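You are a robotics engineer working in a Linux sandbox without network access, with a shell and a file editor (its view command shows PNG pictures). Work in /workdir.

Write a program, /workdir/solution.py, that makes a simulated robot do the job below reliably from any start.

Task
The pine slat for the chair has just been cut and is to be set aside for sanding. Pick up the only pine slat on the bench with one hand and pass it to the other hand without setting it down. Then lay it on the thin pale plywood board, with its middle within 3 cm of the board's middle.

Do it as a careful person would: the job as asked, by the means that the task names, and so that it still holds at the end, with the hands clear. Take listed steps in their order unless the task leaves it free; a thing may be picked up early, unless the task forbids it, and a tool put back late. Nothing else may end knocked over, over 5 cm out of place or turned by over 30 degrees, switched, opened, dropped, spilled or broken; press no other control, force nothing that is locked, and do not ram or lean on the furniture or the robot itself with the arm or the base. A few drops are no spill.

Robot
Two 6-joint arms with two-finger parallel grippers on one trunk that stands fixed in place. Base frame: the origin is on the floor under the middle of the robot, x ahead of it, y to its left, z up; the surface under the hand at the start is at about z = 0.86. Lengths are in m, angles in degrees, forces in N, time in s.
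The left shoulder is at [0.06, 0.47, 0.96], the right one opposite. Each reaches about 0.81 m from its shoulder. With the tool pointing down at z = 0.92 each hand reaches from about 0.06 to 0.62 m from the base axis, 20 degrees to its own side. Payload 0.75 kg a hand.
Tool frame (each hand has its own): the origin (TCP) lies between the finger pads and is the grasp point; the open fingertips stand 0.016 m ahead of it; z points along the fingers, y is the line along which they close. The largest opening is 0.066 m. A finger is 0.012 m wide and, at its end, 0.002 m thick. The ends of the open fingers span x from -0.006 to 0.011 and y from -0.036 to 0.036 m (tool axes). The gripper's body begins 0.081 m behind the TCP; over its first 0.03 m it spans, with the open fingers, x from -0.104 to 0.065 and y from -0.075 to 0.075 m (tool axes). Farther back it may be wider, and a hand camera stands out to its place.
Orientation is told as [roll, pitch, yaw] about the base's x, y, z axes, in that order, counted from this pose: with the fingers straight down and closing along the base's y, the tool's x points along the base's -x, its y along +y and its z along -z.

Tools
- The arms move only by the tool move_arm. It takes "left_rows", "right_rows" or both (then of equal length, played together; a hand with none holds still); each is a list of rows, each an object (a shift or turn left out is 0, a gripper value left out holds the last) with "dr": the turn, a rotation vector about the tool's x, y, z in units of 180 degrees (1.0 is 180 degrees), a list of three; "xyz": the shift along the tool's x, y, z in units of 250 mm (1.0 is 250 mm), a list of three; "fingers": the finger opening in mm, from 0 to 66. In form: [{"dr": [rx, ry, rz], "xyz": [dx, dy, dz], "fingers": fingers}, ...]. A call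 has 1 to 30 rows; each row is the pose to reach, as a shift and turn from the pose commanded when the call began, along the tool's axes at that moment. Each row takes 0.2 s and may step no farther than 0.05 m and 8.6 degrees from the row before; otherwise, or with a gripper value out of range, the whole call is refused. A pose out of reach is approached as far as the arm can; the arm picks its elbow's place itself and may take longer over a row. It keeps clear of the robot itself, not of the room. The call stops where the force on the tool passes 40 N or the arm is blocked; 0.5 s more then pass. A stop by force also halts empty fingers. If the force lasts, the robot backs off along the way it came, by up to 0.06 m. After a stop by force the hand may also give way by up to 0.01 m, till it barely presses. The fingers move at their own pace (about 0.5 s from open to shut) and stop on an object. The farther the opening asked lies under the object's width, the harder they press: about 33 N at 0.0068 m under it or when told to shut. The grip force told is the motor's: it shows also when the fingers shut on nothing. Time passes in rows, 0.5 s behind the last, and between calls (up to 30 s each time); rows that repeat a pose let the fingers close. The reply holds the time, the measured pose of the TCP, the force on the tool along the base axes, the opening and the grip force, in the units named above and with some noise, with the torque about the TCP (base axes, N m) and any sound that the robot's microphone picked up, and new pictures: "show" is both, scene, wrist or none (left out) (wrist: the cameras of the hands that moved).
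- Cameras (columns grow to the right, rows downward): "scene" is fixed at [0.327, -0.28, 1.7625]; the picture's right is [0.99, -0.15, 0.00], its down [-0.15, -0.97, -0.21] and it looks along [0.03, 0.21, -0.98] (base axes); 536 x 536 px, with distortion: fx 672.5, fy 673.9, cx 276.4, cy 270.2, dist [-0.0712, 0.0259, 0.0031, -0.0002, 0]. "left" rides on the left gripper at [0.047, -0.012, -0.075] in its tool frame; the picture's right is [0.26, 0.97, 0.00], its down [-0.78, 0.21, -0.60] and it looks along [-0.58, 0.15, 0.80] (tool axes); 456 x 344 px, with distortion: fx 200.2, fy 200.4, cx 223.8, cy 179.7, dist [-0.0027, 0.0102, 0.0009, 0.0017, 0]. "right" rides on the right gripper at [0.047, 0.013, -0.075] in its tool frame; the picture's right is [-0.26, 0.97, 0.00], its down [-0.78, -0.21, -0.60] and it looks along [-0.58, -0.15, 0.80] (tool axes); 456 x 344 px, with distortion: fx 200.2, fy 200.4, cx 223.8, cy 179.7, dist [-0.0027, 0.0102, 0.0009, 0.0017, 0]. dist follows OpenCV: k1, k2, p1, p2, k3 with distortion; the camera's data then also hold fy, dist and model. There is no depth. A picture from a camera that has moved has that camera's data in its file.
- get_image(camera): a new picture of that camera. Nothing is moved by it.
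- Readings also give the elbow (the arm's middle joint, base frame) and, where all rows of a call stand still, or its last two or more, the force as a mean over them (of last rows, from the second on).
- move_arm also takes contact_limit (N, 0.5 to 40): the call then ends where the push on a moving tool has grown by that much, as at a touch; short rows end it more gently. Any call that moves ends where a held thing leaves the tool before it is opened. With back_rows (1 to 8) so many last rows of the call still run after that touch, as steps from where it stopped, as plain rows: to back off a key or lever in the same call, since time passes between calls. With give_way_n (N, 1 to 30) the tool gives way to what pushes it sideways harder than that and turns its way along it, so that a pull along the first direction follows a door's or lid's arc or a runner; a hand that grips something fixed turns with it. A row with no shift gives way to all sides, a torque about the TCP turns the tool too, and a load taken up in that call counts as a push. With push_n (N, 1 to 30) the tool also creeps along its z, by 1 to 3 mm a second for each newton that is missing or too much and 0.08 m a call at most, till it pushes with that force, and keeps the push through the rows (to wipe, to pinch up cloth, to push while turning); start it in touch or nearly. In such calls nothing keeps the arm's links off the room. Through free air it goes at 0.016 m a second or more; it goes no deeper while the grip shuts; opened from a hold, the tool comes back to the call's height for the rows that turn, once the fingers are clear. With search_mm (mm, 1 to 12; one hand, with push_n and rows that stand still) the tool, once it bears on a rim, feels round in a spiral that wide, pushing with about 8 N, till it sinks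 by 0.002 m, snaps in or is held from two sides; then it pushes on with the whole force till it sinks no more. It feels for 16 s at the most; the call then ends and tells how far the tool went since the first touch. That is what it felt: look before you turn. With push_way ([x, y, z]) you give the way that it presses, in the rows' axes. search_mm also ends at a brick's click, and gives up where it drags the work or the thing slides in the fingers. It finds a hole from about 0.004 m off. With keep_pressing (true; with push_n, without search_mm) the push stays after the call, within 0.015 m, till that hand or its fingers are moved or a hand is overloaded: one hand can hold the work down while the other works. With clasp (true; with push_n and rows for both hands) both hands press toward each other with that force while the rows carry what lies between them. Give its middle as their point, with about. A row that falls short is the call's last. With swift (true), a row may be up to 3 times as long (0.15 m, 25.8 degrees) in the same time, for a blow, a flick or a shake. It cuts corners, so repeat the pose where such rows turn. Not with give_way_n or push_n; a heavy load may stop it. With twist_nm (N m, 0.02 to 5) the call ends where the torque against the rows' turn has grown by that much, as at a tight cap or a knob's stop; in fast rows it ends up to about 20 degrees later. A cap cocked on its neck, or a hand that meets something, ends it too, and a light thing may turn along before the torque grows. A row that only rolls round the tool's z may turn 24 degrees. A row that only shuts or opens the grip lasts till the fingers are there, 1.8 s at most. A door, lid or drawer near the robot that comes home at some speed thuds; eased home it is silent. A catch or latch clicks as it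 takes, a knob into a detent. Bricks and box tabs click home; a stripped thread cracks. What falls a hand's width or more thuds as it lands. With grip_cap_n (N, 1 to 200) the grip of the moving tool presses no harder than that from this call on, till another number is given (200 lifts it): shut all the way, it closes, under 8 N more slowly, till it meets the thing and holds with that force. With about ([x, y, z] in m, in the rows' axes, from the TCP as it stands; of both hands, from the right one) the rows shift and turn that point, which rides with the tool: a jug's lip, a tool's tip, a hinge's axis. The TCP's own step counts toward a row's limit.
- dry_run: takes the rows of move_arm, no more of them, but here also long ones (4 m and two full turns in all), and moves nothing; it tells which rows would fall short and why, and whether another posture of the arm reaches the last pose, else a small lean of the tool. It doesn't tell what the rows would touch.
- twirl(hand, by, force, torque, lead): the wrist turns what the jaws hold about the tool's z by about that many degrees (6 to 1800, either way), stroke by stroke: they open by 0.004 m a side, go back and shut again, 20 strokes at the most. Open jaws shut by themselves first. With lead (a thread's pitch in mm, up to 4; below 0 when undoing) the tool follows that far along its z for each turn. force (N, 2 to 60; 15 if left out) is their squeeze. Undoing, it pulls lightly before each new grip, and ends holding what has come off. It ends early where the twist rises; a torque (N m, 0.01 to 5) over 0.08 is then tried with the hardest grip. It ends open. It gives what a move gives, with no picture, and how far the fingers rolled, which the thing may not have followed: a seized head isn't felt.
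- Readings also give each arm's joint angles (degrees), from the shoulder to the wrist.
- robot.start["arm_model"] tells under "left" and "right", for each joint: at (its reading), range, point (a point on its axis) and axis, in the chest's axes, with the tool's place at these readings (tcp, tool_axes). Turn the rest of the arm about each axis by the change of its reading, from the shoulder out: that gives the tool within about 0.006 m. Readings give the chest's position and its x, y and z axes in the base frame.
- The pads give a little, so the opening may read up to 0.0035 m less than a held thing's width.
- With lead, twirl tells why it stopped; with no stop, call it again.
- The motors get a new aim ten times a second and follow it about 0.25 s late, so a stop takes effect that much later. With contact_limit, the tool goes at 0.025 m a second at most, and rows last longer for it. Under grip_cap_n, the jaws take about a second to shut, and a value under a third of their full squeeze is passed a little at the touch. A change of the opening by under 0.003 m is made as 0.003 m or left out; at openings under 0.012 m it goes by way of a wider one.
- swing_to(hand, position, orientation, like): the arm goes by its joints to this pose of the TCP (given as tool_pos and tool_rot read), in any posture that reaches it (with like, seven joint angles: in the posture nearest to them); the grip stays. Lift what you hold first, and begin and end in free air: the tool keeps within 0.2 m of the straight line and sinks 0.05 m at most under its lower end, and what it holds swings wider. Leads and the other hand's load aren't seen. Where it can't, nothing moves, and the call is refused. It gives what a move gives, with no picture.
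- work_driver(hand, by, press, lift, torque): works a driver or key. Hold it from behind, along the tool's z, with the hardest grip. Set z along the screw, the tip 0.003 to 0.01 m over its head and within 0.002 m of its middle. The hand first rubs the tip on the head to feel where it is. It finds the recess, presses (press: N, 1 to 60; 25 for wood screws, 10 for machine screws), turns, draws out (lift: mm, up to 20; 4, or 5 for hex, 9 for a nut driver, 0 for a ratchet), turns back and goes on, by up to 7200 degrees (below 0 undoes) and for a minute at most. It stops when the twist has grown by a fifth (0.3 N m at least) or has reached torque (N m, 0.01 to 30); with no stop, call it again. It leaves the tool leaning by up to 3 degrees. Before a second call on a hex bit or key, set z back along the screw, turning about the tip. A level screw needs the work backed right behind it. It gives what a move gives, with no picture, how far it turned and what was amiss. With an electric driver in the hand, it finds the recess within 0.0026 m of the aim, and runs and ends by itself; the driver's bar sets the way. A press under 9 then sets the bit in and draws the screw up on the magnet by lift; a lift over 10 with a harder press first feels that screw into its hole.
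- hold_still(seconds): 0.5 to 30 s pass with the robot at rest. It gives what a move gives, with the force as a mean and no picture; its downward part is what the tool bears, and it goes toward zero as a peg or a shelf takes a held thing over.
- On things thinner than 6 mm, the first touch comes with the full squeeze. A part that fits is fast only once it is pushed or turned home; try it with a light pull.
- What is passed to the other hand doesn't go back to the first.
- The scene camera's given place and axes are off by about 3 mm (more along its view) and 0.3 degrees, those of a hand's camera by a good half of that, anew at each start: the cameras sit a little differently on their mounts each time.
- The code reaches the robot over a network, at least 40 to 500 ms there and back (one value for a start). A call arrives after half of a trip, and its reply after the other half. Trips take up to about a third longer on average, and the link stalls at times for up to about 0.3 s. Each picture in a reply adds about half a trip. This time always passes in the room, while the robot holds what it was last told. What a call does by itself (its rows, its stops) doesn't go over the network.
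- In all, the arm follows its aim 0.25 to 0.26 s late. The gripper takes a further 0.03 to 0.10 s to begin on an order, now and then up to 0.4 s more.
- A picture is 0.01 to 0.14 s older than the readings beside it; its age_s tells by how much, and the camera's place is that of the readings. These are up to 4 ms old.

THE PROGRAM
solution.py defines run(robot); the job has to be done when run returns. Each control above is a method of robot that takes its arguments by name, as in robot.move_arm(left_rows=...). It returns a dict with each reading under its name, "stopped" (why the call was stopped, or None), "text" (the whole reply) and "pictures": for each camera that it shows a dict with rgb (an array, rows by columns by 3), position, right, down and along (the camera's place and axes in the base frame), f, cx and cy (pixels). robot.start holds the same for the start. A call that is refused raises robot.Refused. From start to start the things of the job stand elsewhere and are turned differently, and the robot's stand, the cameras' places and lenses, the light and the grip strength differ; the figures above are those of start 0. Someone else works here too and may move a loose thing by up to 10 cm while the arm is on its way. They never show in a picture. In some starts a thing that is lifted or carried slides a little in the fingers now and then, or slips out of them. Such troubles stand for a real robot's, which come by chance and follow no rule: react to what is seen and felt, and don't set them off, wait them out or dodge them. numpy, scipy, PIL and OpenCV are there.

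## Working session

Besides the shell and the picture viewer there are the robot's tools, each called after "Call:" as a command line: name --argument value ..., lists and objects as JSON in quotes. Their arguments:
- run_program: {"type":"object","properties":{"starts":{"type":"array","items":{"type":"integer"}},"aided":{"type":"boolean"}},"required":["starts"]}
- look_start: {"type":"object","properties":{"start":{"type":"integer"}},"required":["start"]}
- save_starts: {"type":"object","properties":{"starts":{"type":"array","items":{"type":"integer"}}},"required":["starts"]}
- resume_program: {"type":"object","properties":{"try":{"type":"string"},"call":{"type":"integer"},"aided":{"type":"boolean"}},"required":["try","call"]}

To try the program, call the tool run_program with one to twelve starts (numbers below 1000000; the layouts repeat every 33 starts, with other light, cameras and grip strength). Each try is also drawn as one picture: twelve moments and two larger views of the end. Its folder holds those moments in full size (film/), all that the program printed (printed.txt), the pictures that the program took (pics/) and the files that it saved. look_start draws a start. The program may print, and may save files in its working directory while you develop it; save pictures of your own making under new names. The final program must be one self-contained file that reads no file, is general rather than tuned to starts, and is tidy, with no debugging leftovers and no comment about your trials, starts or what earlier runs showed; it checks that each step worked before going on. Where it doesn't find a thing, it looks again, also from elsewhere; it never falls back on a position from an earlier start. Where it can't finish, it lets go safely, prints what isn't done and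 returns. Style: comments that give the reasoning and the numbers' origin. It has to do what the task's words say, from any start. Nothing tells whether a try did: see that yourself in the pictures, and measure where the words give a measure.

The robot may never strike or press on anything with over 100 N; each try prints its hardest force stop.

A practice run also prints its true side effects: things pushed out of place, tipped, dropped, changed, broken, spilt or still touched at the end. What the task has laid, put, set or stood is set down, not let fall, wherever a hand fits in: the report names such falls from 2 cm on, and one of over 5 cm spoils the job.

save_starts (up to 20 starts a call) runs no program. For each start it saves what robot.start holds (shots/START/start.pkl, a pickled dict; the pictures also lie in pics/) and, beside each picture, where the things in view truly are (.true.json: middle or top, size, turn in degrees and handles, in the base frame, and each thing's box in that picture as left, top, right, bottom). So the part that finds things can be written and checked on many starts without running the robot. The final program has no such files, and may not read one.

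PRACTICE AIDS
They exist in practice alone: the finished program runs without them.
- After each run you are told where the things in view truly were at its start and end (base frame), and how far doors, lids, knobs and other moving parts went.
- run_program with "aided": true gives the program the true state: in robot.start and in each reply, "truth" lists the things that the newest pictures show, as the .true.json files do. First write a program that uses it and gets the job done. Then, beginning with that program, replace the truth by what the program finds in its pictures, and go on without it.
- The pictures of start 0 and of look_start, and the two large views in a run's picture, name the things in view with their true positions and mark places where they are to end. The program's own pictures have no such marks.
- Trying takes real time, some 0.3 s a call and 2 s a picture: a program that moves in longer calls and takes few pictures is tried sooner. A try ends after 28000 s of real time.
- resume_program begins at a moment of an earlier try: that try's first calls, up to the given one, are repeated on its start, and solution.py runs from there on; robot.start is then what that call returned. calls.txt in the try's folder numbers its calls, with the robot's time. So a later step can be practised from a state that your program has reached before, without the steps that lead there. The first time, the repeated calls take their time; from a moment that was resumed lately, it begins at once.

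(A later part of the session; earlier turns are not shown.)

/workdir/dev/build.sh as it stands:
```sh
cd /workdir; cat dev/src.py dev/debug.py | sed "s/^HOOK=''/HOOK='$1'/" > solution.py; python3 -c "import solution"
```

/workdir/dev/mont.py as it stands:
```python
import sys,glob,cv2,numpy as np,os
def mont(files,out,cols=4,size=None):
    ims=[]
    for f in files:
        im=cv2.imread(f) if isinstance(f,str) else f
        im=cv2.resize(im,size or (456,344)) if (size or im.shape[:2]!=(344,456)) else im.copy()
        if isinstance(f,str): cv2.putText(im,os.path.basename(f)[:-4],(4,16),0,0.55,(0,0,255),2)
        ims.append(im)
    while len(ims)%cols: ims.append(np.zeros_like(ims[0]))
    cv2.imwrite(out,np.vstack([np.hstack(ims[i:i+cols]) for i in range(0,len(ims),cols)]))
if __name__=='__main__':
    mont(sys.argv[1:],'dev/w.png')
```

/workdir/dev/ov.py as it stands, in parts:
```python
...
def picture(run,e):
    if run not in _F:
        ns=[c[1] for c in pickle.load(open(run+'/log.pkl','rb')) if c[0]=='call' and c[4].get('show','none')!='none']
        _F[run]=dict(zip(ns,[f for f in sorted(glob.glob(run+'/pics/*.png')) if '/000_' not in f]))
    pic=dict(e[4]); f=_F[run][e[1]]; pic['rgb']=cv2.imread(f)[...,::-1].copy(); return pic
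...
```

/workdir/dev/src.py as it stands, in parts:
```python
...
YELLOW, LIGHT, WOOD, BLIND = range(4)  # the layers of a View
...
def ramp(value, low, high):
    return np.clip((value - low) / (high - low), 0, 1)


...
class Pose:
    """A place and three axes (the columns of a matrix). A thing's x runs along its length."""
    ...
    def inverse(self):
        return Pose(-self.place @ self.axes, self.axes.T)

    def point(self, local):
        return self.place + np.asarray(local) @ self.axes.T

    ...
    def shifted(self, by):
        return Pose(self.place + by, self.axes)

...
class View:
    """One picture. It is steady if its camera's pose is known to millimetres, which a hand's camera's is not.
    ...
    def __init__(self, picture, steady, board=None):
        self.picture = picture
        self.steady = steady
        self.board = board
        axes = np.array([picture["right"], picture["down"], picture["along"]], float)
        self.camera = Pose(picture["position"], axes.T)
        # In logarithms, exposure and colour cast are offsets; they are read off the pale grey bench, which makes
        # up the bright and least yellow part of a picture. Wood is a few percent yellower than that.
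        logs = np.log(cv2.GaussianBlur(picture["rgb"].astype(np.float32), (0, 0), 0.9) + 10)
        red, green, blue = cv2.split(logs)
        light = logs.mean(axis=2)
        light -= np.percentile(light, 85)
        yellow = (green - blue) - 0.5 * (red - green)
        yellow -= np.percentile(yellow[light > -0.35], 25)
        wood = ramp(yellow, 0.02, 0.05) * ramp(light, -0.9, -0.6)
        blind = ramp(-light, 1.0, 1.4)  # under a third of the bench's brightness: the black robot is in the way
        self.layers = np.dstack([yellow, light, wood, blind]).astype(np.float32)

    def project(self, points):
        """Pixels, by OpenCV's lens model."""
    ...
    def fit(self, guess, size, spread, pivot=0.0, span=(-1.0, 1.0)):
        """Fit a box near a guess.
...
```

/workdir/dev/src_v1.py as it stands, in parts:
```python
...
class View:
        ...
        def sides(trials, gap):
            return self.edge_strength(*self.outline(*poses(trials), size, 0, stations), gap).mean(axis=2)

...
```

```bash
cd /workdir && cat runs/021_start140/printed.txt; cat runs/021_start140/trace.txt | cut -c1-220
```

```text
hook board blind
Setback: the board is not where it was
Done: the slat has been passed and lies on the middle of the board.
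  1 t2 rise<park Lx4 [ 328.9  130.4 1055.5] [0.7 0.7 0. ] F[ -8.2   9.6 -11.2] w66.1 g0 S[0.549, -0.227, 0.87] y-22.0 t0 B[0.364, -0.014, 0.864] y-79.0
  2 t5 park<survey Lx10 [ 292.8  398.4 1102.5] [-0.6 -0.1 -0.1] F[11.3 -4.8  6.6] w66.1 g0 Rx10 [ 288.8 -399.7 1095.5] [-0.7  0.4  0. ] F[-1.1 -2.3 -6.6] w66.1 g0 S[0.549, -0.227, 0.87] y-22.0 t0
  3 scene  S[0.549, -0.227, 0.87] y-22.0 t0
  3    fit scene B refine<find sides[71.  74.2] ends[73.3 68.3] d[-1.8  0.8  0. ] ypr[-0.7  0.   0. ] at[367.1 -18.3 864.5] 11.3
  3    fit scene B refine<find sides[70.7 74. ] ends[72.5 71. ] d[1.3 2.9 0. ] ypr[6.6 0.  0. ] at[367.3 -18.5 864.5] 10.6
  3    fit scene B refine<find sides[71.5 73.6] ends[72.9 63.5] d[1.3 1.3 0. ] ypr[-7.5  0.   0. ] at[367.5 -18.1 864.5] 12.5
  3    fit scene B refine<find sides[45.8 50.3] ends[60.5 73.4] d[ 0.6 -3.5  0. ] ypr[8. 0. 0.] at[366.8 -21.3 864.5] 4.0
  3    fit scene B refine<find sides[49.8 44.7] ends[65.4 51.6] d[2.8 2.1 0. ] ypr[-8.  0.  0.] at[366.5 -17.7 864.5] 20.0
  3    find scene [270. 140.   9.] q0.72 sides[70.7 74. ] ends[72.5 71. ] at[367.3 -18.5 864.5] 10.6
  3    fit scene S refine<find sides[78.2 75.5] ends[62.8 75.7] d[-3.3 -0.6  0. ] ypr[0. 0. 0.] at[ 548.9 -230.7  870. ] -22.0
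  3    fit scene S refine<find sides[78.1 75.2] ends[61.7 75.5] d[-4.2  1.7  0. ] ypr[7.4 0.  0. ] at[ 549.  -230.7  870. ] -22.6
  3    fit scene S refine<find sides[39.1 42.3] ends[ 6.8 63. ] d[-2.1  0.7  0. ] ypr[0.1 0.  0. ] at[ 780.1 -264.3  870. ] -87.9
  3    fit scene S refine<find sides[30.8 60.9] ends[10.1 61.5] d[ 7.1 -0.3  0. ] ypr[-1.1  0.   0. ] at[ 783.7 -137.9  870. ] 86.9
  3    fit scene S refine<find sides[77.5 75.2] ends[63.7 75.6] d[-4.5 -1.9  0. ] ypr[-7.3  0.   0. ] at[ 549.2 -230.6  870. ] -21.3
  3    find scene [300.  38.  20.] q0.74 sides[78.2 75.5] ends[62.8 75.7] at[ 548.9 -230.7  870. ] -22.0
  4 t18 take<pick Rx8 [ 405.3 -173.9 1062.5] [ -0.5 -35.4 -21.6] F[ -8.6 -14.1  -6.5] w66.1 g0 S[0.549, -0.227, 0.87] y-22.0 t0
  5 t20 take<pick Rx5 [ 407.2 -170.3  955.3] [  0.4 -35.3 -22.6] F[1.2 2.  6.8] w66.1 g0 S[0.549, -0.227, 0.87] y-22.0 t0
  6    fit right S take<pick sides[79.6 75.8] ends[76.7 69.5] d[-10.6  15.1  -0.6] ypr[ 3.4 -0.4 -0.3] tcp[-143.6   -7.1   84.9] [ -4.1 -34.9   0.8]
  7 t24 take<pick Rx6 [ 476.8 -189.4  911.6] [ -0.9 -35.2 -18.4] F[-12.  -9.   1.] w66.1 g0 S[0.549, -0.227, 0.87] y-22.0 t0
  8    fit right S take<pick sides[78.8 76.9] ends[76.8  0. ] d[ 2.5 -4.8 -0.3] ypr[ 0.1 -0.1 -0. ] tcp[-73.    1.8  42.7] [ -0.2 -34.6  -0.4]
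  9 t28 take<pick Rx4 [ 491.9 -192.4  884.3] [ -0.1 -35.7 -18.1] F[0.8 2.6 6.7] w66.1 g0 S[0.549, -0.227, 0.87] y-22.0 t0
 10    fit right S take<pick sides[77.5 72.6] ends[77.3  0. ] d[ 4.7 -0.9 -0.3] ypr[-0.1  0.2  0.1] tcp[-61.2   4.8  14.6] [  0.2 -35.5   0.2]
 11 t31 fingers<take Rx4 [ 492.3 -192.9  882.8] [  0.1 -35.9 -18.2] F[-0.4  1.8  4.8] w37.2 g33 S[0.552, -0.221, 0.87] y-21.0 t0
 12 t33 pick<_hpick Rx7 [ 489.9 -193.8  946.6] [ -2.7 -34.  -16.4] F[ 0.5  1.1 -9.7] w37.2 g33 S[0.548, -0.222, 0.932] y-21.0 t3
 13 t35 pick<_hpick Rx4 [ 492.7 -193.1  972. ] [ -0.1 -35.8 -18. ] F[ 1.8  0.9 -8.7] w37.2 g33 S[0.552, -0.221, 0.959] y-21.0 t0
 14    fit right S regard_grip<pick sides[69.4 65.4] ends[50.7  0. ] d[ 9.2  1.5 -3.4] ypr[ 0.6 -0.5 -0.5] tcp[-65.1  -1.5  13.9] [ -0.9 -34.5   0.6]
 15 t42 carry<_hcarry Rx23 [ 340.5 -197.1  982.9] [ -1.2 -35.3  89.8] F[-6.5 -1.9 -6.1] w37.2 g33 S[0.342, -0.137, 0.973] y88.0 t2
 16    fit right S regard_grip<hand_over sides[56.7 80. ] ends[88.8 15. ] d[29.4  0.9  0.8] ypr[-0.4  0.9  1.7] tcp[-85.6  -2.3  12.8] [  0.6 -35.3  -1.5]
 17 t48 take<hand_over Lx15 [ 340.8  -48.8 1057.6] [  0.2 -34.1 -90.5] F[-15.3  21.3  -9.9] w66.1 g0 S[0.343, -0.137, 0.974] y88.0 t2
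 18 t49 take<hand_over Lx1 [ 340.3  -53.3 1056.1] [  0.  -35.5 -90.8] F[ 3.  -5.1  6.8] w66.1 g0 S[0.343, -0.137, 0.975] y88.0 t2
 19    fit left S take<hand_over sides[76.9 78. ] ends[47.7  0. ] d[14.2  1.8 -2.8] ypr[-3.4  1.4 -0.2] tcp[-104.3   -5.7   85.4] [  3.  -36.8   0.3]
 20 t53 take<hand_over Lx5 [ 344.7  -83.1 1010.1] [ -0.7 -33.4 -93.4] F[-17.1  25.2  -8.6] w66.1 g0 S[0.343, -0.137, 0.975] y88.0 t2
 21    fit left S take<hand_over sides[77.1 77.6] ends[45.6  0. ] d[ 2.3 -0.4  1.7] ypr[0.1 0.7 0. ] tcp[-61.9   1.8  40.2] [  0.2 -35.6  -0.2]
 22 t56 take<hand_over Lx4 [342.8 -95.1 986.3] [ -0.5 -33.5 -93.6] F[ 5.3 -7.5  7.7] w66.1 g0 S[0.343, -0.137, 0.975] y88.0 t2
 23    fit left S take<hand_over sides[75.7 75.8] ends[57.3  0. ] d[ 6.2 -0.5  1. ] ypr[0.  0.7 0. ] tcp[-53.1   1.1  14.7] [  0.1 -36.3  -0. ]
 24 t60 fingers<take Lx4 [343.2 -94.5 984.3] [ -0.4 -33.3 -93.7] F[-3.8  7.2  1.9] w37.2 g33 S[0.342, -0.137, 0.975] y89.0 t2
 25 t62 fingers<let_go Rx4 [ 341.6 -196.1  986. ] [ -1.6 -35.7  90.3] F[ 1.2  1.1 -1.3] w66.1 g0 S[0.34, -0.138, 0.973] y89.0 t2
 26 t64 let_go<hand_over Rx6 [ 340.9 -218.8 1051.1] [ -0.5 -35.4  89.7] F[ 1.9  3.  -8.5] w66.1 g0 S[0.34, -0.138, 0.972] y89.0 t2
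 27 t68 park<hand_over Rx15 [ 288.  -400.1 1105.1] [ 0.7 -0.6  0.1] F[-3.6  0.  -9.2] w66.1 g0 S[0.34, -0.138, 0.971] y89.0 t3
 28    fit left S regard_grip<hand_over sides[76.7 62.7] ends[93.7  0. ] d[ 9.2 -3.6 -4.6] ypr[0.5 1.5 0.4] tcp[-57.1   3.8  14.8] [ -0.2 -36.5  -0.4]
HOOK board [ 0.3 -0.   0.9]
 29 t75 lay_down<_hlay Lx22 [230.3 -27.5 969.6] [  0.1 -35.1   9.6] F[-2.4 24.8  0.6] w37.2 g33 S[0.264, -0.022, 0.95] y-168.0 t4
 30 t77 lay_down<_hlay Lx4 [229.8 -30.  938.9] [ -0.6 -34.8  10.6] F[ 1.  -6.5  5.6] w37.2 g33 S[0.263, -0.024, 0.919] y-167.0 t5
 31 scene  S[0.263, -0.024, 0.918] y-167.0 t5
HOOK blind
 32 t82 hand_views<watch Rx13 [ 222.6 -215.5 1105.1] [ -1.2 -32.3  80.3] F[-1.  -1.9  5.4] w66.1 g0 S[0.263, -0.024, 0.917] y-168.0 t5
 33 handview  S[0.263, -0.024, 0.917] y-168.0 t4
HOOK blind
 34 t86 rise<park Lx7 [ 228.3  -21.1 1035.9] [  2.6 -34.9   8.5] F[ -0.1   5.2 -11.1] w37.2 g33 S[0.262, -0.016, 1.017] y-168.0 t4
 35 t90 park<survey Lx13 [ 287.5  405.4 1104.1] [ -3.7 -36.5   2. ] F[ 5.5 -4.9  8.6] w37.2 g33 Rx13 [ 288.  -398.1 1097.2] [0.4 0.  0.3] F[-8.1 -2.5 -9.2] w66.1 g0 S[0.324, 0.4, 1.086] y-180.0 t10
 36 scene  S[0.324, 0.401, 1.085] y-180.0 t10
 36    fit scene B refine<find sides[72.1 74.3] ends[72.4 68.3] d[-1.8  0.8  0. ] ypr[-0.6  0.   0. ] at[367.1 -18.3 864.5] 11.4
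 36    fit scene B refine<find sides[71.4 74.1] ends[72.1 68.4] d[0.8 2.9 0. ] ypr[6.6 0.  0. ] at[366.8 -18.4 864.5] 10.6
 36    fit scene B refine<find sides[72.4 72.1] ends[70.2 65.3] d[2.1 0.5 0. ] ypr[-6.9  0.   0. ] at[368.5 -18.6 864.5] 13.1
 36    fit scene B refine<find sides[46.  50.2] ends[60.3 72.9] d[ 0.6 -0.6  0. ] ypr[8. 0. 0.] at[366.8 -21.4 864.5] 4.0
 36    fit scene B refine<find sides[49.3 43.9] ends[67.6 51.7] d[3.  1.9 0. ] ypr[-8.  0.  0.] at[366.8 -17.8 864.5] 20.0
 36    fit scene B refine<find sides[51.9 54.4] ends[11.4  4.4] d[11.7 -9.9  0. ] ypr[8. 0. 0.] at[288.6 -30.5 864.5] 5.5
 36    find scene [270. 140.   9.] q0.72 sides[72.1 74.3] ends[72.4 68.3] at[367.1 -18.3 864.5] 11.4
 36    fit scene B spot_board<_hspot sides[32.2 35.1] ends[11.9  4.8] d[ 0.1 -0.8  0. ] ypr[0.7 0.  0. ] at[277.4 -20.9 864.5] -1.7
Setback: the board is not where it was
 37    fit left S regard_grip<recover sides[79.3 71.2] ends[72.5  0. ] d[-2.9  1.8 -1.6] ypr[-0.8  7.8 -0.3] tcp[-46.9   2.   16.6] [  0.3 -44.3  -0.1]
 38 t101 lay_down<_hlay Lx17 [319.3 -20.4 981. ] [  0.3 -35.6  15.8] F[-7.2 29.9 -8.3] w37.2 g33 S[0.354, -0.011, 0.961] y-162.0 t2
 39 t103 lay_down<_hlay Lx4 [319.8 -31.3 960.8] [  0.8 -34.9  16. ] F[-8.4 30.2 -5.9] w37.2 g32 S[0.354, -0.021, 0.94] y-162.0 t1
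 40 scene  S[0.355, -0.022, 0.94] y-162.0 t1
 40    fit scene B refine<find sides[67.  76.4] ends[66.8 58.7] d[0.4 1.6 0. ] ypr[-1.6  0.   0. ] at[369.  -17.  864.5] 10.4
 40    fit scene B refine<find sides[66.4 75.1] ends[71.8 50.2] d[ 0.1 -4.1  0. ] ypr[-7.  0.  0.] at[366.2 -17.9 864.5] 13.0
 40    fit scene B refine<find sides[66.6 75.9] ends[68.8 57.7] d[-0.6  3.7  0. ] ypr[5.9 0.  0. ] at[368.3 -17.6 864.5] 9.9
 40    fit scene B refine<find sides[53.3 47.6] ends[67.  53.1] d[ 2.1 -2.   0. ] ypr[-8.  0.  0.] at[364.9 -16.3 864.5] 20.0
 40    fit scene B refine<find sides[42.4 42.9] ends[44.4 24.3] d[-6.4  1.3  0. ] ypr[-0.8  0.   0. ] at[354.8  31.9 864.5] -20.8
 40    fit scene B refine<find sides[67.  76.4] ends[67.1 58.7] d[2.1 0.8 0. ] ypr[-1.  0.  0.] at[368.9 -17.1 864.5] 10.4
 40    find scene [270. 140.   9.] q0.68 sides[67.  76.4] ends[67.1 58.7] at[368.9 -17.1 864.5] 10.4
 40    fit scene B spot_board<_hspot sides[66.  76.1] ends[71.9 51. ] d[0.2 0.  0. ] ypr[0.1 0.  0. ] at[367.3 -18.2 864.5] 11.5
 40    fit scene S watch<lay_down sides[32.  70.7] ends[41.8 47. ] d[-11.4  -0.4  -4.9] ypr[ 1.9 -4.7 -0.1] at[351.3 -22.7 932.5] 18.1
 41 t110 lay_down<_hlay Lx1 [331.5 -30.3 960.6] [  0.  -34.9  16.6] F[-9.7 29.3 -4.9] w37.2 g33 S[0.366, -0.021, 0.94] y-162.0 t2
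 42 t113 touch_down<lay_down Lx10 [333.5 -33.4 900.5] [ -1.4 -35.4  17.2] F[  2.4 -18.3  13.8] w37.2 g33 S[0.368, -0.023, 0.88] y-162.0 t3
 43 t115 touch_down<lay_down Lx4 [334.5 -34.3 899.9] [ -1.7 -35.7  17.2] F[  0.7 -14.3  16.1] w37.2 g32 S[0.369, -0.024, 0.88] y-162.0 t2
 44 t117 touch_down<lay_down Lx4 [335.6 -35.  899.1] [ -2.3 -36.   17.3] F[ -0.4 -12.3  22.4] w37.2 g34 S[0.37, -0.025, 0.879] y-162.0 t1
 45 t119 touch_down<lay_down Lx4 [335.7 -34.8 899.2] [ -2.1 -36.   17. ] F[-4.  12.9  4.7] w37.2 g33 S[0.37, -0.025, 0.879] y-162.0 t1
 46 scene  S[0.37, -0.025, 0.879] y-162.0 t1
 46    fit scene B refine<find sides[61.5 75.6] ends[53.2 26.2] d[-0.1  3.2  0. ] ypr[-0.6  0.   0. ] at[371.8 -17.8 864.5] 11.4
 46    fit scene B refine<find sides[62.3 74.2] ends[52.  25.5] d[-13.1   4.1   0. ] ypr[-5.5  0.   0. ] at[372.3 -18.3 864.5] 12.5
 46    fit scene B refine<find sides[60.9 75.6] ends[56.8 25.1] d[-4.7  0.4  0. ] ypr[6.6 0.  0. ] at[373.2 -17.5 864.5] 10.6
 46    fit scene B refine<find sides[52.6 47.7] ends[45.7 21.4] d[ -5.9 -14.9   0. ] ypr[-8.  0.  0.] at[379.7 -16.3 864.5] 20.0
 46    fit scene B refine<find sides[40.1 41.4] ends[26.4 35.2] d[ 4.7 -0.3  0. ] ypr[0.3 0.  0. ] at[405.7  26.3 864.5] 40.3
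 46    fit scene B refine<find sides[61.3 75.7] ends[53.3 26.3] d[ 4.5 -0.3  0. ] ypr[-0.2  0.   0. ] at[371.7 -17.7 864.5] 11.3
 46    find scene [270. 140.   9.] q0.56 sides[61.3 75.7] ends[53.3 26.3] at[371.7 -17.7 864.5] 11.3
 46    fit scene B spot_board<_hspot sides[59.2 76. ] ends[53.2 32.4] d[-0.8  0.   0. ] ypr[-0.2  0.   0. ] at[366.5 -18.3 864.5] 11.2
 46    fit scene S watch<lay_down sides[52.2 69.6] ends[83.1 48.4] d[ 2.9 -6.4  0. ] ypr[1.5 0.  0. ] at[374.4 -28.5 879. ] 17.3
 47 t127 fingers<let_go Lx4 [335.3 -34.1 899.1] [ -1.7 -35.8  16.9] F[-3.4 13.9 -1.9] w66.1 g0 S[0.37, -0.024, 0.879] y-162.0 t0
 48 t129 let_go<lay_down Lx6 [312.7 -29.8 939.9] [  2.1 -35.2  15.5] F[-0.8  5.7 -8.1] w66.1 g0 S[0.37, -0.024, 0.879] y-162.0 t0
 49 t131 let_go<lay_down Lx4 [309.2 -32.2 971.9] [ -1.5 -35.4  16.9] F[ 1.4 -5.7 -5.1] w66.1 g0 S[0.37, -0.024, 0.879] y-162.0 t0
 50 t133 rise<park Lx6 [ 299.5    2.8 1062.1] [ -2.2 -35.7  17.2] F[ 1.5 -2.5 -7.3] w66.1 g0 S[0.37, -0.024, 0.879] y-162.0 t0
 51 t136 park<survey Lx11 [ 292.9  405.2 1102.7] [-2.6 -0.3 -0.2] F[12.1 -3.5  7. ] w66.1 g0 S[0.37, -0.024, 0.879] y-162.0 t0
 52 scene  S[0.37, -0.024, 0.879] y-162.0 t0
 52    fit scene B refine<find sides[71.3 74. ] ends[53.3 55.7] d[-0.6  0.7  0. ] ypr[-0.4  0.   0. ] at[368.3 -18.1 864.5] 11.6
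 52    fit scene B refine<find sides[70.6 73.7] ends[52.7 54.3] d[ 1.3 -0.   0. ] ypr[6.7 0.  0. ] at[367.3 -18.3 864.5] 10.7
 52    fit scene B refine<find sides[71.4 73.6] ends[52.4 53.5] d[-8.8 -2.   0. ] ypr[-7.5  0.   0. ] at[369.4 -17.8 864.5] 12.5
 52    fit scene B refine<find sides[32.5 52.3] ends[55.6 38.4] d[1.3 4.  0. ] ypr[-1.4  0.   0. ] at[358.1  34.3 864.5] 20.6
 52    fit scene B refine<find sides[57.9 54.7] ends[46.7 38.1] d[ -9.  -17.6   0. ] ypr[-8.  0.  0.] at[368.1 -17.2 864.5] 18.0
 52    fit scene B refine<find sides[71.2 74. ] ends[53.4 54.4] d[ 1.3 -0.1  0. ] ypr[0.3 0.  0. ] at[367.9 -18.2 864.5] 11.5
 52    find scene [270. 140.   9.] q0.66 sides[71.3 74. ] ends[53.3 55.7] at[368.3 -18.1 864.5] 11.6
 52    fit scene B spot_board<_hspot sides[71.1 73.9] ends[53.4 51.9] d[ 0.6 -0.   0. ] ypr[0.1 0.  0. ] at[367.1 -18.3 864.5] 11.3
 52    fit scene S refine<spot_slat sides[62.7 87. ] ends[82.9 71.4] d[-0.4 -0.7  0. ] ypr[0.7 0.  0. ] at[374.3 -29.2 879. ] 18.0
Done: the slat has been passed and lies on the middle of the board.
```

```bash
cd /workdir && cat dev/ov.py | head -60; python3 dev/ov.py 021_start134:17,20,30,42
```

```text
import sys,pickle,glob; sys.path.insert(0,'dev')
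import cv2,numpy as np
from src import *
from mont import mont
def draw(v,pose,size,im,col,k=1):
    for z in (1,):
        c=np.array([[1,1,z],[1,-1,z],[-1,-1,z],[-1,1,z],[1,1,z]])*size/2
        P=np.vstack([np.linspace(c[i],c[i+1],60 if i%2 else 10) for i in range(4)])
        W=pose.point(P); px=v.project(W[v.camera.local(W)[:,2]>0.01])
        for p in px[v.shows(px)]: cv2.circle(im,tuple(((p+.5)*k-.5).round().astype(int)),0 if k==1 else 1,col,-1)
_F={}
def picture(run,e):
    if run not in _F:
        ns=[c[1] for c in pickle.load(open(run+'/log.pkl','rb')) if c[0]=='call' and c[4].get('show','none')!='none']
        _F[run]=dict(zip(ns,[f for f in sorted(glob.glob(run+'/pics/*.png')) if '/000_' not in f]))
    pic=dict(e[4]); f=_F[run][e[1]]; pic['rgb']=cv2.imread(f)[...,::-1].copy(); return pic
def overlay(run,ns=None,raw=False):
    log=pickle.load(open(run+'/log.pkl','rb')); out={}
    for e in log:
        if e[0]!='fit' or (ns and e[1] not in ns): continue
        pic=picture(run,e); v=View(pic,e[2]=='scene'); v.camera=Pose(*pic['cam']) if 'cam' in pic else v.camera; k=2 if e[2]=='scene' else 1
        if e[1] not in out: out[e[1]]=[cv2.resize(pic['rgb'][...,::-1],None,fx=k,fy=k,interpolation=cv2.INTER_CUBIC),e[2],v.project(e[10][0])]
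        if not raw: draw(v,Pose(*e[10]),e[6],out[e[1]][0],(0,0,255) if e[6][1]<0.1 else (255,0,0),k)
    ims=[]
    for n,(im,cam,c) in out.items():
        if cam=='scene':
            x=int(np.clip(2*c[0]-300,0,1072-600)); y=int(np.clip(2*c[1]-226,0,1072-452)); im=cv2.resize(im[y:y+452,x:x+600],(456,344),interpolation=cv2.INTER_AREA)
        im=im.copy(); cv2.putText(im,f"{run.split('_')[-1]} {n} {cam}",(4,338),0,0.55,(0,255,0),2); ims.append(im)
    return ims
if __name__=='__main__':
    raw='raw' in sys.argv; ims=[]
    for a in sys.argv[1:]:
        if a=='raw': continue
        r,_,ns=a.partition(':'); run=sorted(glob.glob(f'runs/{r}*'))[-1]
        ims+=overlay(run,[int(n) for n in ns.split(',')] if ns else None,raw)
    mont(ims,'dev/w.png',cols=min(4,len(ims)))
```

View /workdir/dev/w.png

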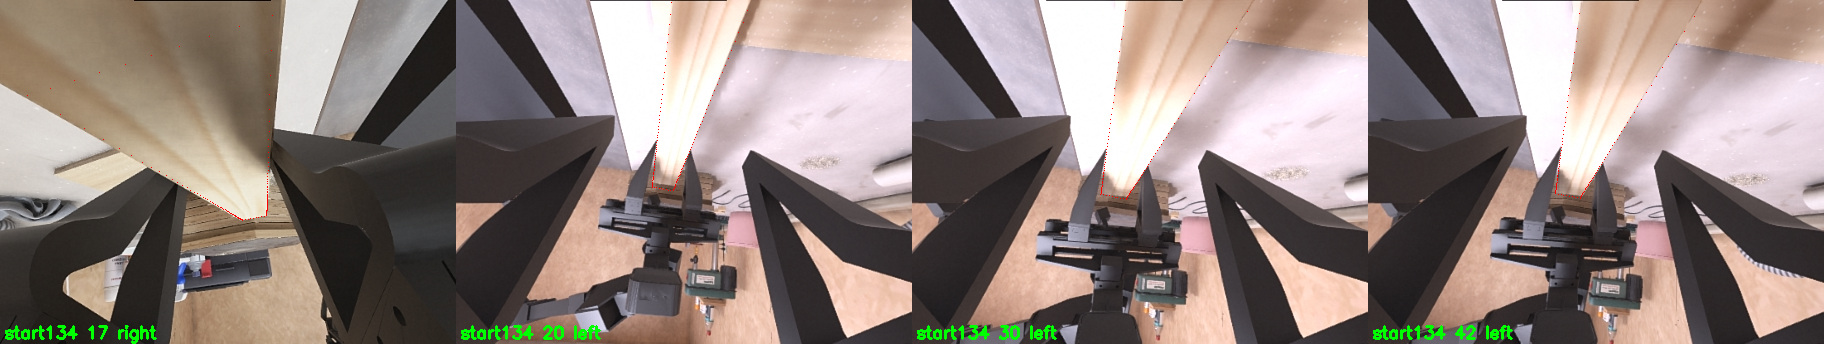

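```bash
cd /workdir && cat > dev/t18.py <<'EOF'
import sys,pickle,glob; sys.path.insert(0,'dev')
import cv2,numpy as np
from src import *
from ov import picture,draw
from mont import mont
run=sorted(glob.glob('runs/'+sys.argv[1]+'*'))[-1]; ns=[int(n) for n in sys.argv[2].split(',')]
log=pickle.load(open(run+'/log.pkl','rb')); ims=[]
for e in log:
    if e[0]=='fit' and e[1] in ns:
        pic=picture(run,e); v=View(pic,False); v.camera=Pose(*pic['cam'])
        L=v.layers
        ims+=[pic['rgb'][...,::-1].copy()]+[cv2.cvtColor(np.clip(x*255,0,255).astype(np.uint8),cv2.COLOR_GRAY2BGR) for x in (L[...,YELLOW]*4+0.3,L[...,LIGHT]+0.8,L[...,WOOD])]
        P=Pose(*e[10]); print(e[11], v.project(P.point([[ -0.05,0.019,0.01],[-0.05,-0.019,0.01]])))
mont(ims,'dev/w.png',cols=4)
EOF
python3 dev/t18.py 021_start134 20,30; cat dev/t15.py
```

```text
[0.77803975 0.3464323 ] [[246.07699582 119.3770805 ]
 [203.89982047 110.14251344]]
[0.78821993 0.36757663] [[266.75447101 116.50396286]
 [200.93820593  99.89407253]]
# redo logged close-range fits with the present source and compare with the logged result
import sys,pickle,glob; sys.path.insert(0,'dev')
import cv2,numpy as np
from src import *
from ov import picture
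from multiprocessing import Pool
np.set_printoptions(precision=1,suppress=True,linewidth=200)
cv2.setNumThreads(1)
def one(run):
    log=pickle.load(open(run+'/log.pkl','rb')); out=[]
    for e in log:
        if e[0]!='fit' or not any(e[3].startswith(k) for k in sys.argv[2].split(',')): continue
        b=e[4].get('board'); v=View(picture(run,e),e[4]['steady'],b and Pose(*b)); g=Pose(*e[5])
        if not over(v.board,g): continue
        if 'noboard' in sys.argv: v.board=None
        f=v.fit(g,e[6],e[7],e[8],e[9]); o=Pose(*e[10]); d=o.inverse()@f.pose; a=np.array([e[8],0,0])
        out.append(f"{run[5:]} {e[1]} {e[3][:22]} old{e[11]*100} {e[12]*100} new{f.sides*100} {f.ends*100} d{(d.point(a)-a)*1000} ypr{Rotation.from_matrix(d.axes).as_euler('ZYX',degrees=True)}")
    return '\n'.join(out)
with Pool(2) as p: print('\n'.join(p.map(one,sorted(sum((glob.glob('runs/'+g) for g in sys.argv[1].split(',')),[])),1)))
```

View /workdir/dev/w.png

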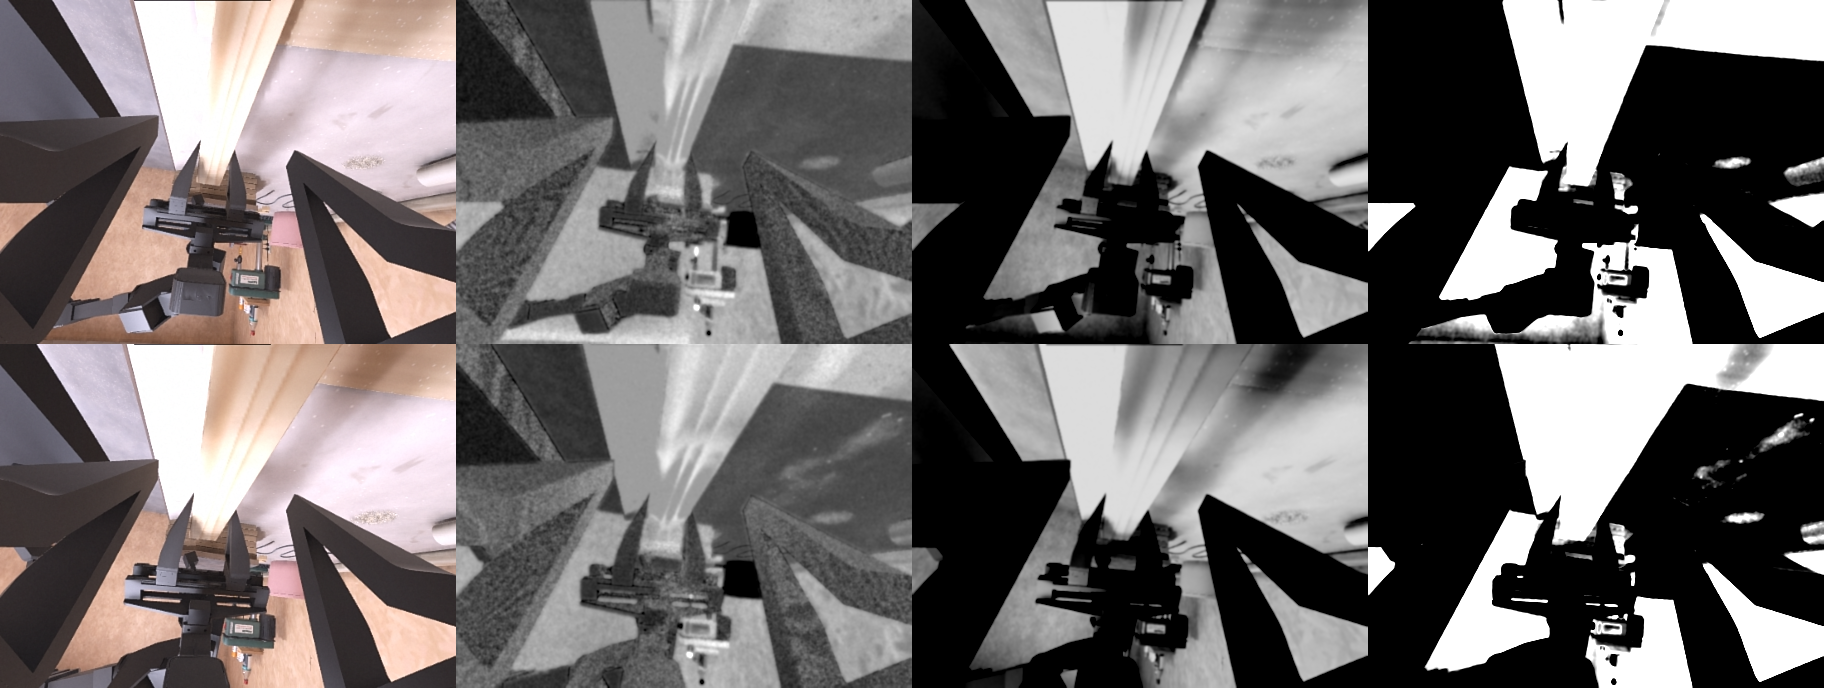

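```bash
cd /workdir && cat > dev/t19.py <<'EOF'
import sys,pickle,glob,os; sys.path.insert(0,'dev')
import numpy as np
rows=[]
for run in sorted(glob.glob('runs/*')):
    if not os.path.exists(run+'/log.pkl') or int(run[5:8])<int(sys.argv[1]): continue
    try: log=pickle.load(open(run+'/log.pkl','rb'))
    except Exception as ex: continue
    for e in log:
        if e[0]=='fit' and e[3].startswith(('take','regard')): rows.append((min(e[11]),max(e[11]),run[5:],e[1],e[2],e[3]))
print(len(rows),len({r[2] for r in rows}))
for k in ('take<pick','take<hand_over','regard'):
    R=sorted(r for r in rows if r[5].startswith(k)); print(k,len(R),np.percentile([r[0] for r in R],[1,5,25,50]).round(2))
    for r in R[:14]: print('   %.2f %.2f'%r[:2],*r[2:])
EOF
python3 dev/t19.py 10; ls runs | cut -c1-3 | uniq -c | tr '\n' ' '
```

```text
1104 81
take<pick 470 [0.26 0.45 0.72 0.77]
   0.04 0.04 018_start73 16 right take<pick
   0.18 0.63 018_start103 5 right take<pick
   0.23 0.75 016_start25 83 left take<pick
   0.25 0.74 016_start25 67 left take<pick
   0.26 0.28 018_start119 74 left take<pick
   0.26 0.75 016_start25 101 left take<pick
   0.26 0.75 016_start25 92 left take<pick
   0.28 0.69 016_start25 58 left take<pick
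   0.28 0.68 016_start25 74 left take<pick
   0.29 0.72 016_start25 51 left take<pick
   0.30 0.58 018_start25 8 left take<pick
   0.31 0.72 016_start25 90 left take<pick
   0.33 0.69 016_start25 99 left take<pick
   0.33 0.70 016_start25 81 left take<pick
take<hand_over 335 [0.35 0.58 0.71 0.73]
   0.29 0.63 017_start122 33 left take<hand_over
   0.29 0.79 017_start122 23 left take<hand_over
   0.31 0.78 017_start119 22 left take<hand_over
   0.35 0.78 021_start134 20 left take<hand_over
   0.35 0.41 010_start84 23 left take<hand_over
   0.37 0.79 021_start134 30 left take<hand_over
   0.40 0.60 017_start123 22 left take<hand_over
   0.42 0.78 021_start134 28 left take<hand_over
   0.47 0.72 012_start104 21 left take<hand_over
   0.49 0.73 017_start122 42 left take<hand_over
   0.50 0.71 017_start122 21 left take<hand_over
   0.50 0.68 021_start134 44 left take<hand_over
   0.52 0.72 013_start114 22 left take<hand_over
   0.52 0.75 021_start134 40 left take<hand_over
regard 299 [0.33 0.45 0.51 0.56]
   0.20 0.20 013_start117 34 left regard_grip<hand_over
   0.25 0.83 010_start42 82 left regard_grip<recover
   0.30 0.30 010_start42 76 left regard_grip<recover
   0.33 0.57 016_start117 21 right regard_grip<hand_over
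   0.38 0.47 018_start123 43 left regard_grip<hand_over
   0.40 0.58 012_start107 18 right regard_grip<hand_over
   0.41 0.48 013_start117 21 right regard_grip<hand_over
   0.41 0.49 018_start126 39 right regard_grip<hand_over
   0.41 0.50 016_start73 42 left regard_grip<hand_over
   0.43 0.59 010_start42 44 right regard_grip<recover
   0.43 0.54 010_start84 33 left regard_grip<hand_over
   0.43 0.56 016_start2 17 right regard_grip<hand_over
   0.43 0.60 016_start112 21 right regard_grip<hand_over
   0.44 0.62 010_start42 24 right regard_grip<hand_over
      1 003       1 004       1 005       6 006       5 010       6 011      10 012      10 013       1 014       1 015      10 016      10 017       8 018       6 019       8 020       9 021 
```

```bash
cd /workdir && cp dev/src.py dev/src_v6.py && python3 - <<'EOF'
s=open('dev/src.py').read()
s=s.replace("""        yellow -= np.percentile(yellow[light > -0.35], 25)
""","""        yellow -= np.percentile(yellow[light > -0.35], 25)
        yellow *= 1 - ramp(np.exp(logs.min(axis=2)) - 10, 240, 252)  # burnt-out white has no colour, whatever the cast
""")
open('dev/src.py','w').write(s)
EOF
cat > dev/t20.py <<'EOF'
# redo logged close-range fits of pictures with burnt areas: old source against the present one
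import sys,pickle,glob,os; sys.path.insert(0,'dev')
import cv2,numpy as np
import src,src_v6
from src import *
from ov import picture
from multiprocessing import Pool
np.set_printoptions(precision=1,suppress=True,linewidth=200)
cv2.setNumThreads(1)
def one(run):
    if not os.path.exists(run+'/log.pkl'): return []
    log=pickle.load(open(run+'/log.pkl','rb')); out=[]
    for e in log:
        if e[0]!='fit' or not e[3].startswith(('take','regard')) or 'steady' not in e[4]: continue
        pic=picture(run,e); burnt=(pic['rgb'].min(axis=2)>245).mean()
        if burnt<0.02: continue
        b=e[4].get('board') if e[3]!='take<hand_over' else None; F=[]
        for m in (src_v6,src):
            v=m.View(pic,False,b and m.Pose(*b)); F.append(v.fit(m.Pose(*e[5]),e[6],e[7],e[8],e[9]))
        o,f=F; d=o.pose.inverse()@f.pose; a=np.array([e[8],0,0])
        out.append((f.sides.min()-o.sides.min(),np.linalg.norm((d.point(a)-a)[1:]),f"{run[5:]} {e[1]} {e[3][:16]} b{burnt:.2f} old{o.sides*100} {o.ends*100} new{f.sides*100} {f.ends*100} d{(d.point(a)-a)*1000} ypr{Rotation.from_matrix(d.axes).as_euler('ZYX',degrees=True)}"))
    return out
with Pool(2) as p: R=sum(p.map(one,sorted(sum((glob.glob('runs/'+g) for g in sys.argv[1].split(',')),[])),1),[])
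print(len(R)); R.sort()
for r in R[:8]+R[-10:]: print(r[2])
print('moved most'); 
for r in sorted(R,key=lambda r:-r[1])[:8]: print(r[2])
EOF
time python3 dev/t20.py '01[6-9]*,02*'
```

```text
123
019_start122 21 take<hand_over b0.07 old[54.5 62.2] [55.5  0. ] new[19.1 55.7] [27.1  0. ] d[-5.9 -0.1 -9.8] ypr[-0.2  1.3 -0.2]
017_start123 22 take<hand_over b0.13 old[40.5 60.2] [26.6  0. ] new[12.7 68.1] [1.2 0. ] d[-12.6  -1.1 -17.2] ypr[-0.8  3.2  1.8]
017_start122 21 take<hand_over b0.08 old[49.7 71.4] [ 7.3 15.6] new[29.4 78.6] [ 1.9 12. ] d[-4.7  0.2  3.9] ypr[ 1.  -1.6 -2.6]
018_start122 21 take<hand_over b0.07 old[56.3 70.5] [29.3  0. ] new[50.5 71.3] [30.6  0. ] d[-0.5  0.2  0.9] ypr[ 0.3  0.1 -0.5]
020_start128 63 regard_grip<pick b0.03 old[65.4 77.5] [80.  0.] new[59.6 76.3] [79.2  1.4] d[2.1 0.3 0.7] ypr[-0.2  0.1  1. ]
018_start123 63 take<pick b0.08 old[88.1 88.4] [91.9 21.8] new[89.5 82.7] [91.8 11.3] d[ 0.4 -0.3 -0.4] ypr[0.4 0.1 0.4]
020_start128 77 regard_grip<hand b0.06 old[71.8 65.2] [82.5  0. ] new[71.8 59.9] [81.2  0. ] d[ 0.3  0.1 -0.2] ypr[0.1 0.1 0.3]
017_start123 24 take<hand_over b0.11 old[76.4 75.5] [41.5  0. ] new[70.4 75.6] [46.5  0. ] d[-3.3  0.4  0.4] ypr[ 0.5 -0.7  0.5]
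016_start73 32 take<hand_over b0.13 old[80.  75.5] [47.1  0. ] new[79.8 79.4] [47.8  0. ] d[-2.7 -0.1  0.2] ypr[0.1 0.3 0.1]
021_start134 44 take<hand_over b0.08 old[68.5 49.9] [51.4  0. ] new[54.2 60. ] [45.4  0. ] d[ 0.5 -0.1 -0.2] ypr[0.2 0.4 0. ]
017_start122 33 take<hand_over b0.10 old[29.2 63.3] [1.7 9.8] new[34.4 49.2] [58.2  4.8] d[28.3 -1.2 51.4] ypr[-1.2  4.5 -2.3]
021_start134 40 take<hand_over b0.05 old[75.3 52.3] [52.4  0. ] new[58.3 68.9] [34.4  0. ] d[-14.3   2.1  -5. ] ypr[ 2.6  4.9 -0.1]
017_start126 39 regard_grip<hand b0.03 old[49.1 64.7] [92.7  0. ] new[55.7 56.6] [93.5  0. ] d[-1.  -0.9 -3. ] ypr[ 0.3 -1.1 -1. ]
021_start134 28 take<hand_over b0.06 old[78.  42.3] [30.9  0. ] new[56.9 65.5] [23.2  0. ] d[-27.9   2.2  -3.9] ypr[3.3 7.  0.7]
021_start134 30 take<hand_over b0.08 old[78.8 36.8] [63.4  0. ] new[58.9 51.7] [36.3  0. ] d[-0.7  0.4  2.2] ypr[ 0.8 -1.4 -0. ]
017_start122 42 take<hand_over b0.03 old[49.3 72.8] [24.8 14.9] new[68.5 74.6] [17.1 10.9] d[-28.3  -0.6 -11.5] ypr[-1.4 14.8  1.1]
021_start134 20 take<hand_over b0.07 old[77.8 34.6] [29.6  0. ] new[58.6 72.4] [3.1 0. ] d[  3.7  -2.9 -46.9] ypr[ 1.5 11.6  0.8]
018_start123 43 regard_grip<hand b0.18 old[34.1 72.2] [90.1  8.1] new[58.9 59. ] [90.  0.] d[-21.4  -1.1  -9.1] ypr[ 0.4 -3.4 -0.3]
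moved most
017_start122 33 take<hand_over b0.10 old[29.2 63.3] [1.7 9.8] new[34.4 49.2] [58.2  4.8] d[28.3 -1.2 51.4] ypr[-1.2  4.5 -2.3]
021_start134 20 take<hand_over b0.07 old[77.8 34.6] [29.6  0. ] new[58.6 72.4] [3.1 0. ] d[  3.7  -2.9 -46.9] ypr[ 1.5 11.6  0.8]
017_start123 22 take<hand_over b0.13 old[40.5 60.2] [26.6  0. ] new[12.7 68.1] [1.2 0. ] d[-12.6  -1.1 -17.2] ypr[-0.8  3.2  1.8]
017_start122 42 take<hand_over b0.03 old[49.3 72.8] [24.8 14.9] new[68.5 74.6] [17.1 10.9] d[-28.3  -0.6 -11.5] ypr[-1.4 14.8  1.1]
019_start122 21 take<hand_over b0.07 old[54.5 62.2] [55.5  0. ] new[19.1 55.7] [27.1  0. ] d[-5.9 -0.1 -9.8] ypr[-0.2  1.3 -0.2]
018_start123 43 regard_grip<hand b0.18 old[34.1 72.2] [90.1  8.1] new[58.9 59. ] [90.  0.] d[-21.4  -1.1  -9.1] ypr[ 0.4 -3.4 -0.3]
021_start134 40 take<hand_over b0.05 old[75.3 52.3] [52.4  0. ] new[58.3 68.9] [34.4  0. ] d[-14.3   2.1  -5. ] ypr[ 2.6  4.9 -0.1]
021_start134 28 take<hand_over b0.06 old[78.  42.3] [30.9  0. ] new[56.9 65.5] [23.2  0. ] d[-27.9   2.2  -3.9] ypr[3.3 7.  0.7]
real	0m26.968s
user	0m50.520s
sys	0m1.203s
```

```bash
cd /workdir && cp dev/src_v6.py dev/src.py && python3 dev/ov.py 017_start122:21,23,33,42 017_start123:22,24 019_start122:21 017_start119:22
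```

```text
(no output)
```

View /workdir/dev/w.png

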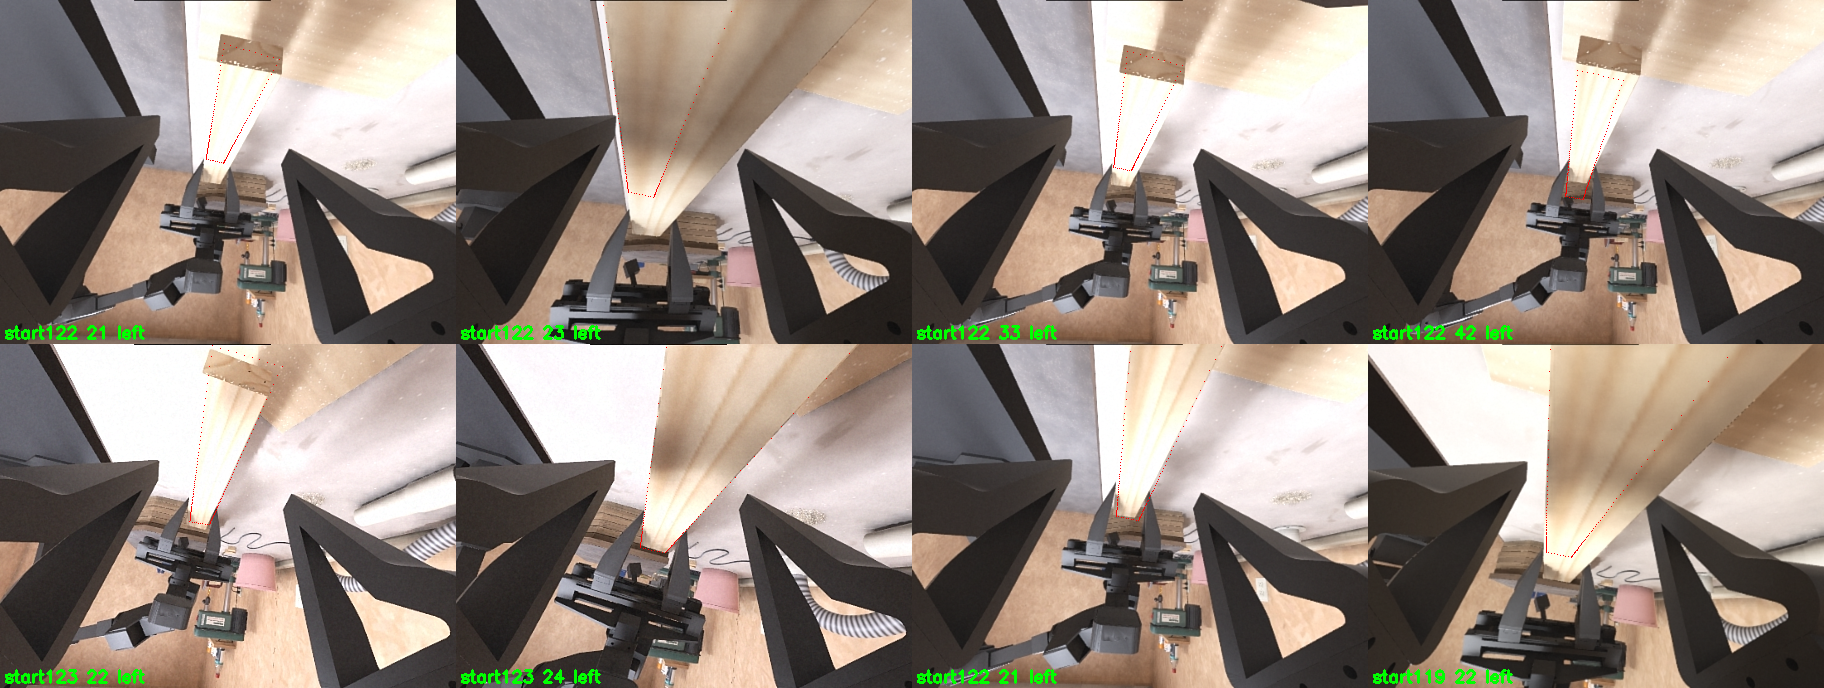

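```bash
cd /workdir && cat > dev/t21.py <<'EOF'
# handover fits redone from deliberately wrong guesses: strength against error
import sys,pickle,glob,os; sys.path.insert(0,'dev')
import cv2,numpy as np
from src import *
from ov import picture
from multiprocessing import Pool
np.set_printoptions(precision=1,suppress=True,linewidth=200)
cv2.setNumThreads(1)
def one(run):
    if not os.path.exists(run+'/log.pkl'): return []
    log=pickle.load(open(run+'/log.pkl','rb')); out=[]; rng=np.random.default_rng(1)
    for e in log:
        if e[0]!='fit' or e[3]!='take<hand_over' or min(e[11])<0.34 or e[7][1]>0.01: continue
        v=View(picture(run,e),False); o=Pose(*e[10]); a=np.array([e[8],0,0])
        for k in range(3):
            g=o.shifted(o.axes@np.array([0,rng.normal()*0.012,-abs(rng.normal())*0.025]))
            f=v.fit(g,e[6],e[7],e[8],e[9]); d=o.inverse()@f.pose
            out.append((np.linalg.norm((d.point(a)-a)[1:]),f.sides.min(),f.sides.max(),run[5:],e[1]))
    return out
with Pool(2) as p: R=sum(p.map(one,sorted(sum((glob.glob('runs/'+g) for g in sys.argv[1].split(',')),[])),1),[])
A=np.array([r[:3] for r in R]); bad=A[:,0]>0.008
print(len(A),bad.sum()); print('bad min side',np.percentile(A[bad,1],[10,25,50,75,90,95,100])*100); print('good',np.percentile(A[~bad,1],[0,1,5,50])*100)
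for t in (0.3,0.33,0.38): print(t,(A[bad,1]>t).mean())
EOF
time python3 dev/t21.py '01[8-9]*,02*'
```

```text
204 23
bad min side [26.8 28.3 29.4 31.7 32.4 32.5 32.8]
good [36.5 48.5 61.6 73.2]
0.3 0.4782608695652174
0.33 0.0
0.38 0.0
real	0m21.317s
user	0m40.386s
sys	0m1.084s
```

```bash
cd /workdir && python3 - <<'EOF'
import json,glob,collections
D=collections.defaultdict(list)
fs=sorted(glob.glob('shots/*/pics/*scene*.true.json'))
print(len(fs)); 
j=json.load(open(fs[0])); print(str(j)[:900])
EOF
ls runs/021_start140/film
```

```text
100
{'time_s': 0.0, 'things': [{'name': 'rough cut pine slat', 'centre': [0.436, -0.231, 0.87], 'size': [0.3, 0.038, 0.02], 'yaw': -22.0, 'tilt': 0, 'foot_top_z': [0.86, 0.88], 'box': [236, 329, 463, 401]}, {'name': 'plywood shim', 'centre': [0.411, -0.032, 0.864], 'size': [0.14, 0.27, 0.009], 'yaw': 74.0, 'tilt': 0, 'foot_top_z': [0.86, 0.869], 'box': [204, 163, 407, 284]}, {'name': 'spare clamp pad', 'centre': [0.475, 0.137, 0.974], 'size': [0.022, 0.016, 0.008], 'yaw': -65.0, 'tilt': 0, 'foot_top_z': [0.97, 0.977], 'box': [328, 60, 346, 79]}, {'name': 'white pail', 'centre': [0.58, 0.178, 0.903], 'size': [0.154, 0.15, 0.086], 'yaw': -90.0, 'tilt': 0, 'foot_top_z': [0.86, 0.946], 'box': [347, -6, 461, 114]}, {'name': 'filler tub lid', 'centre': [0.582, 0.315, 0.972], 'size': [0.088, 0.088, 0.01], 'yaw': -60.0, 'tilt': 0, 'foot_top_z': [0.967, 0.977]}, {'name': 'wood filler tub', 'centre': 
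00_0s.png
01_18s.png
02_36s.png
03_48s.png
04_60s.png
05_75s.png
06_90s.png
07_96s.png
08_104s.png
09_117s.png
10_136s.png
11_138s.png
```

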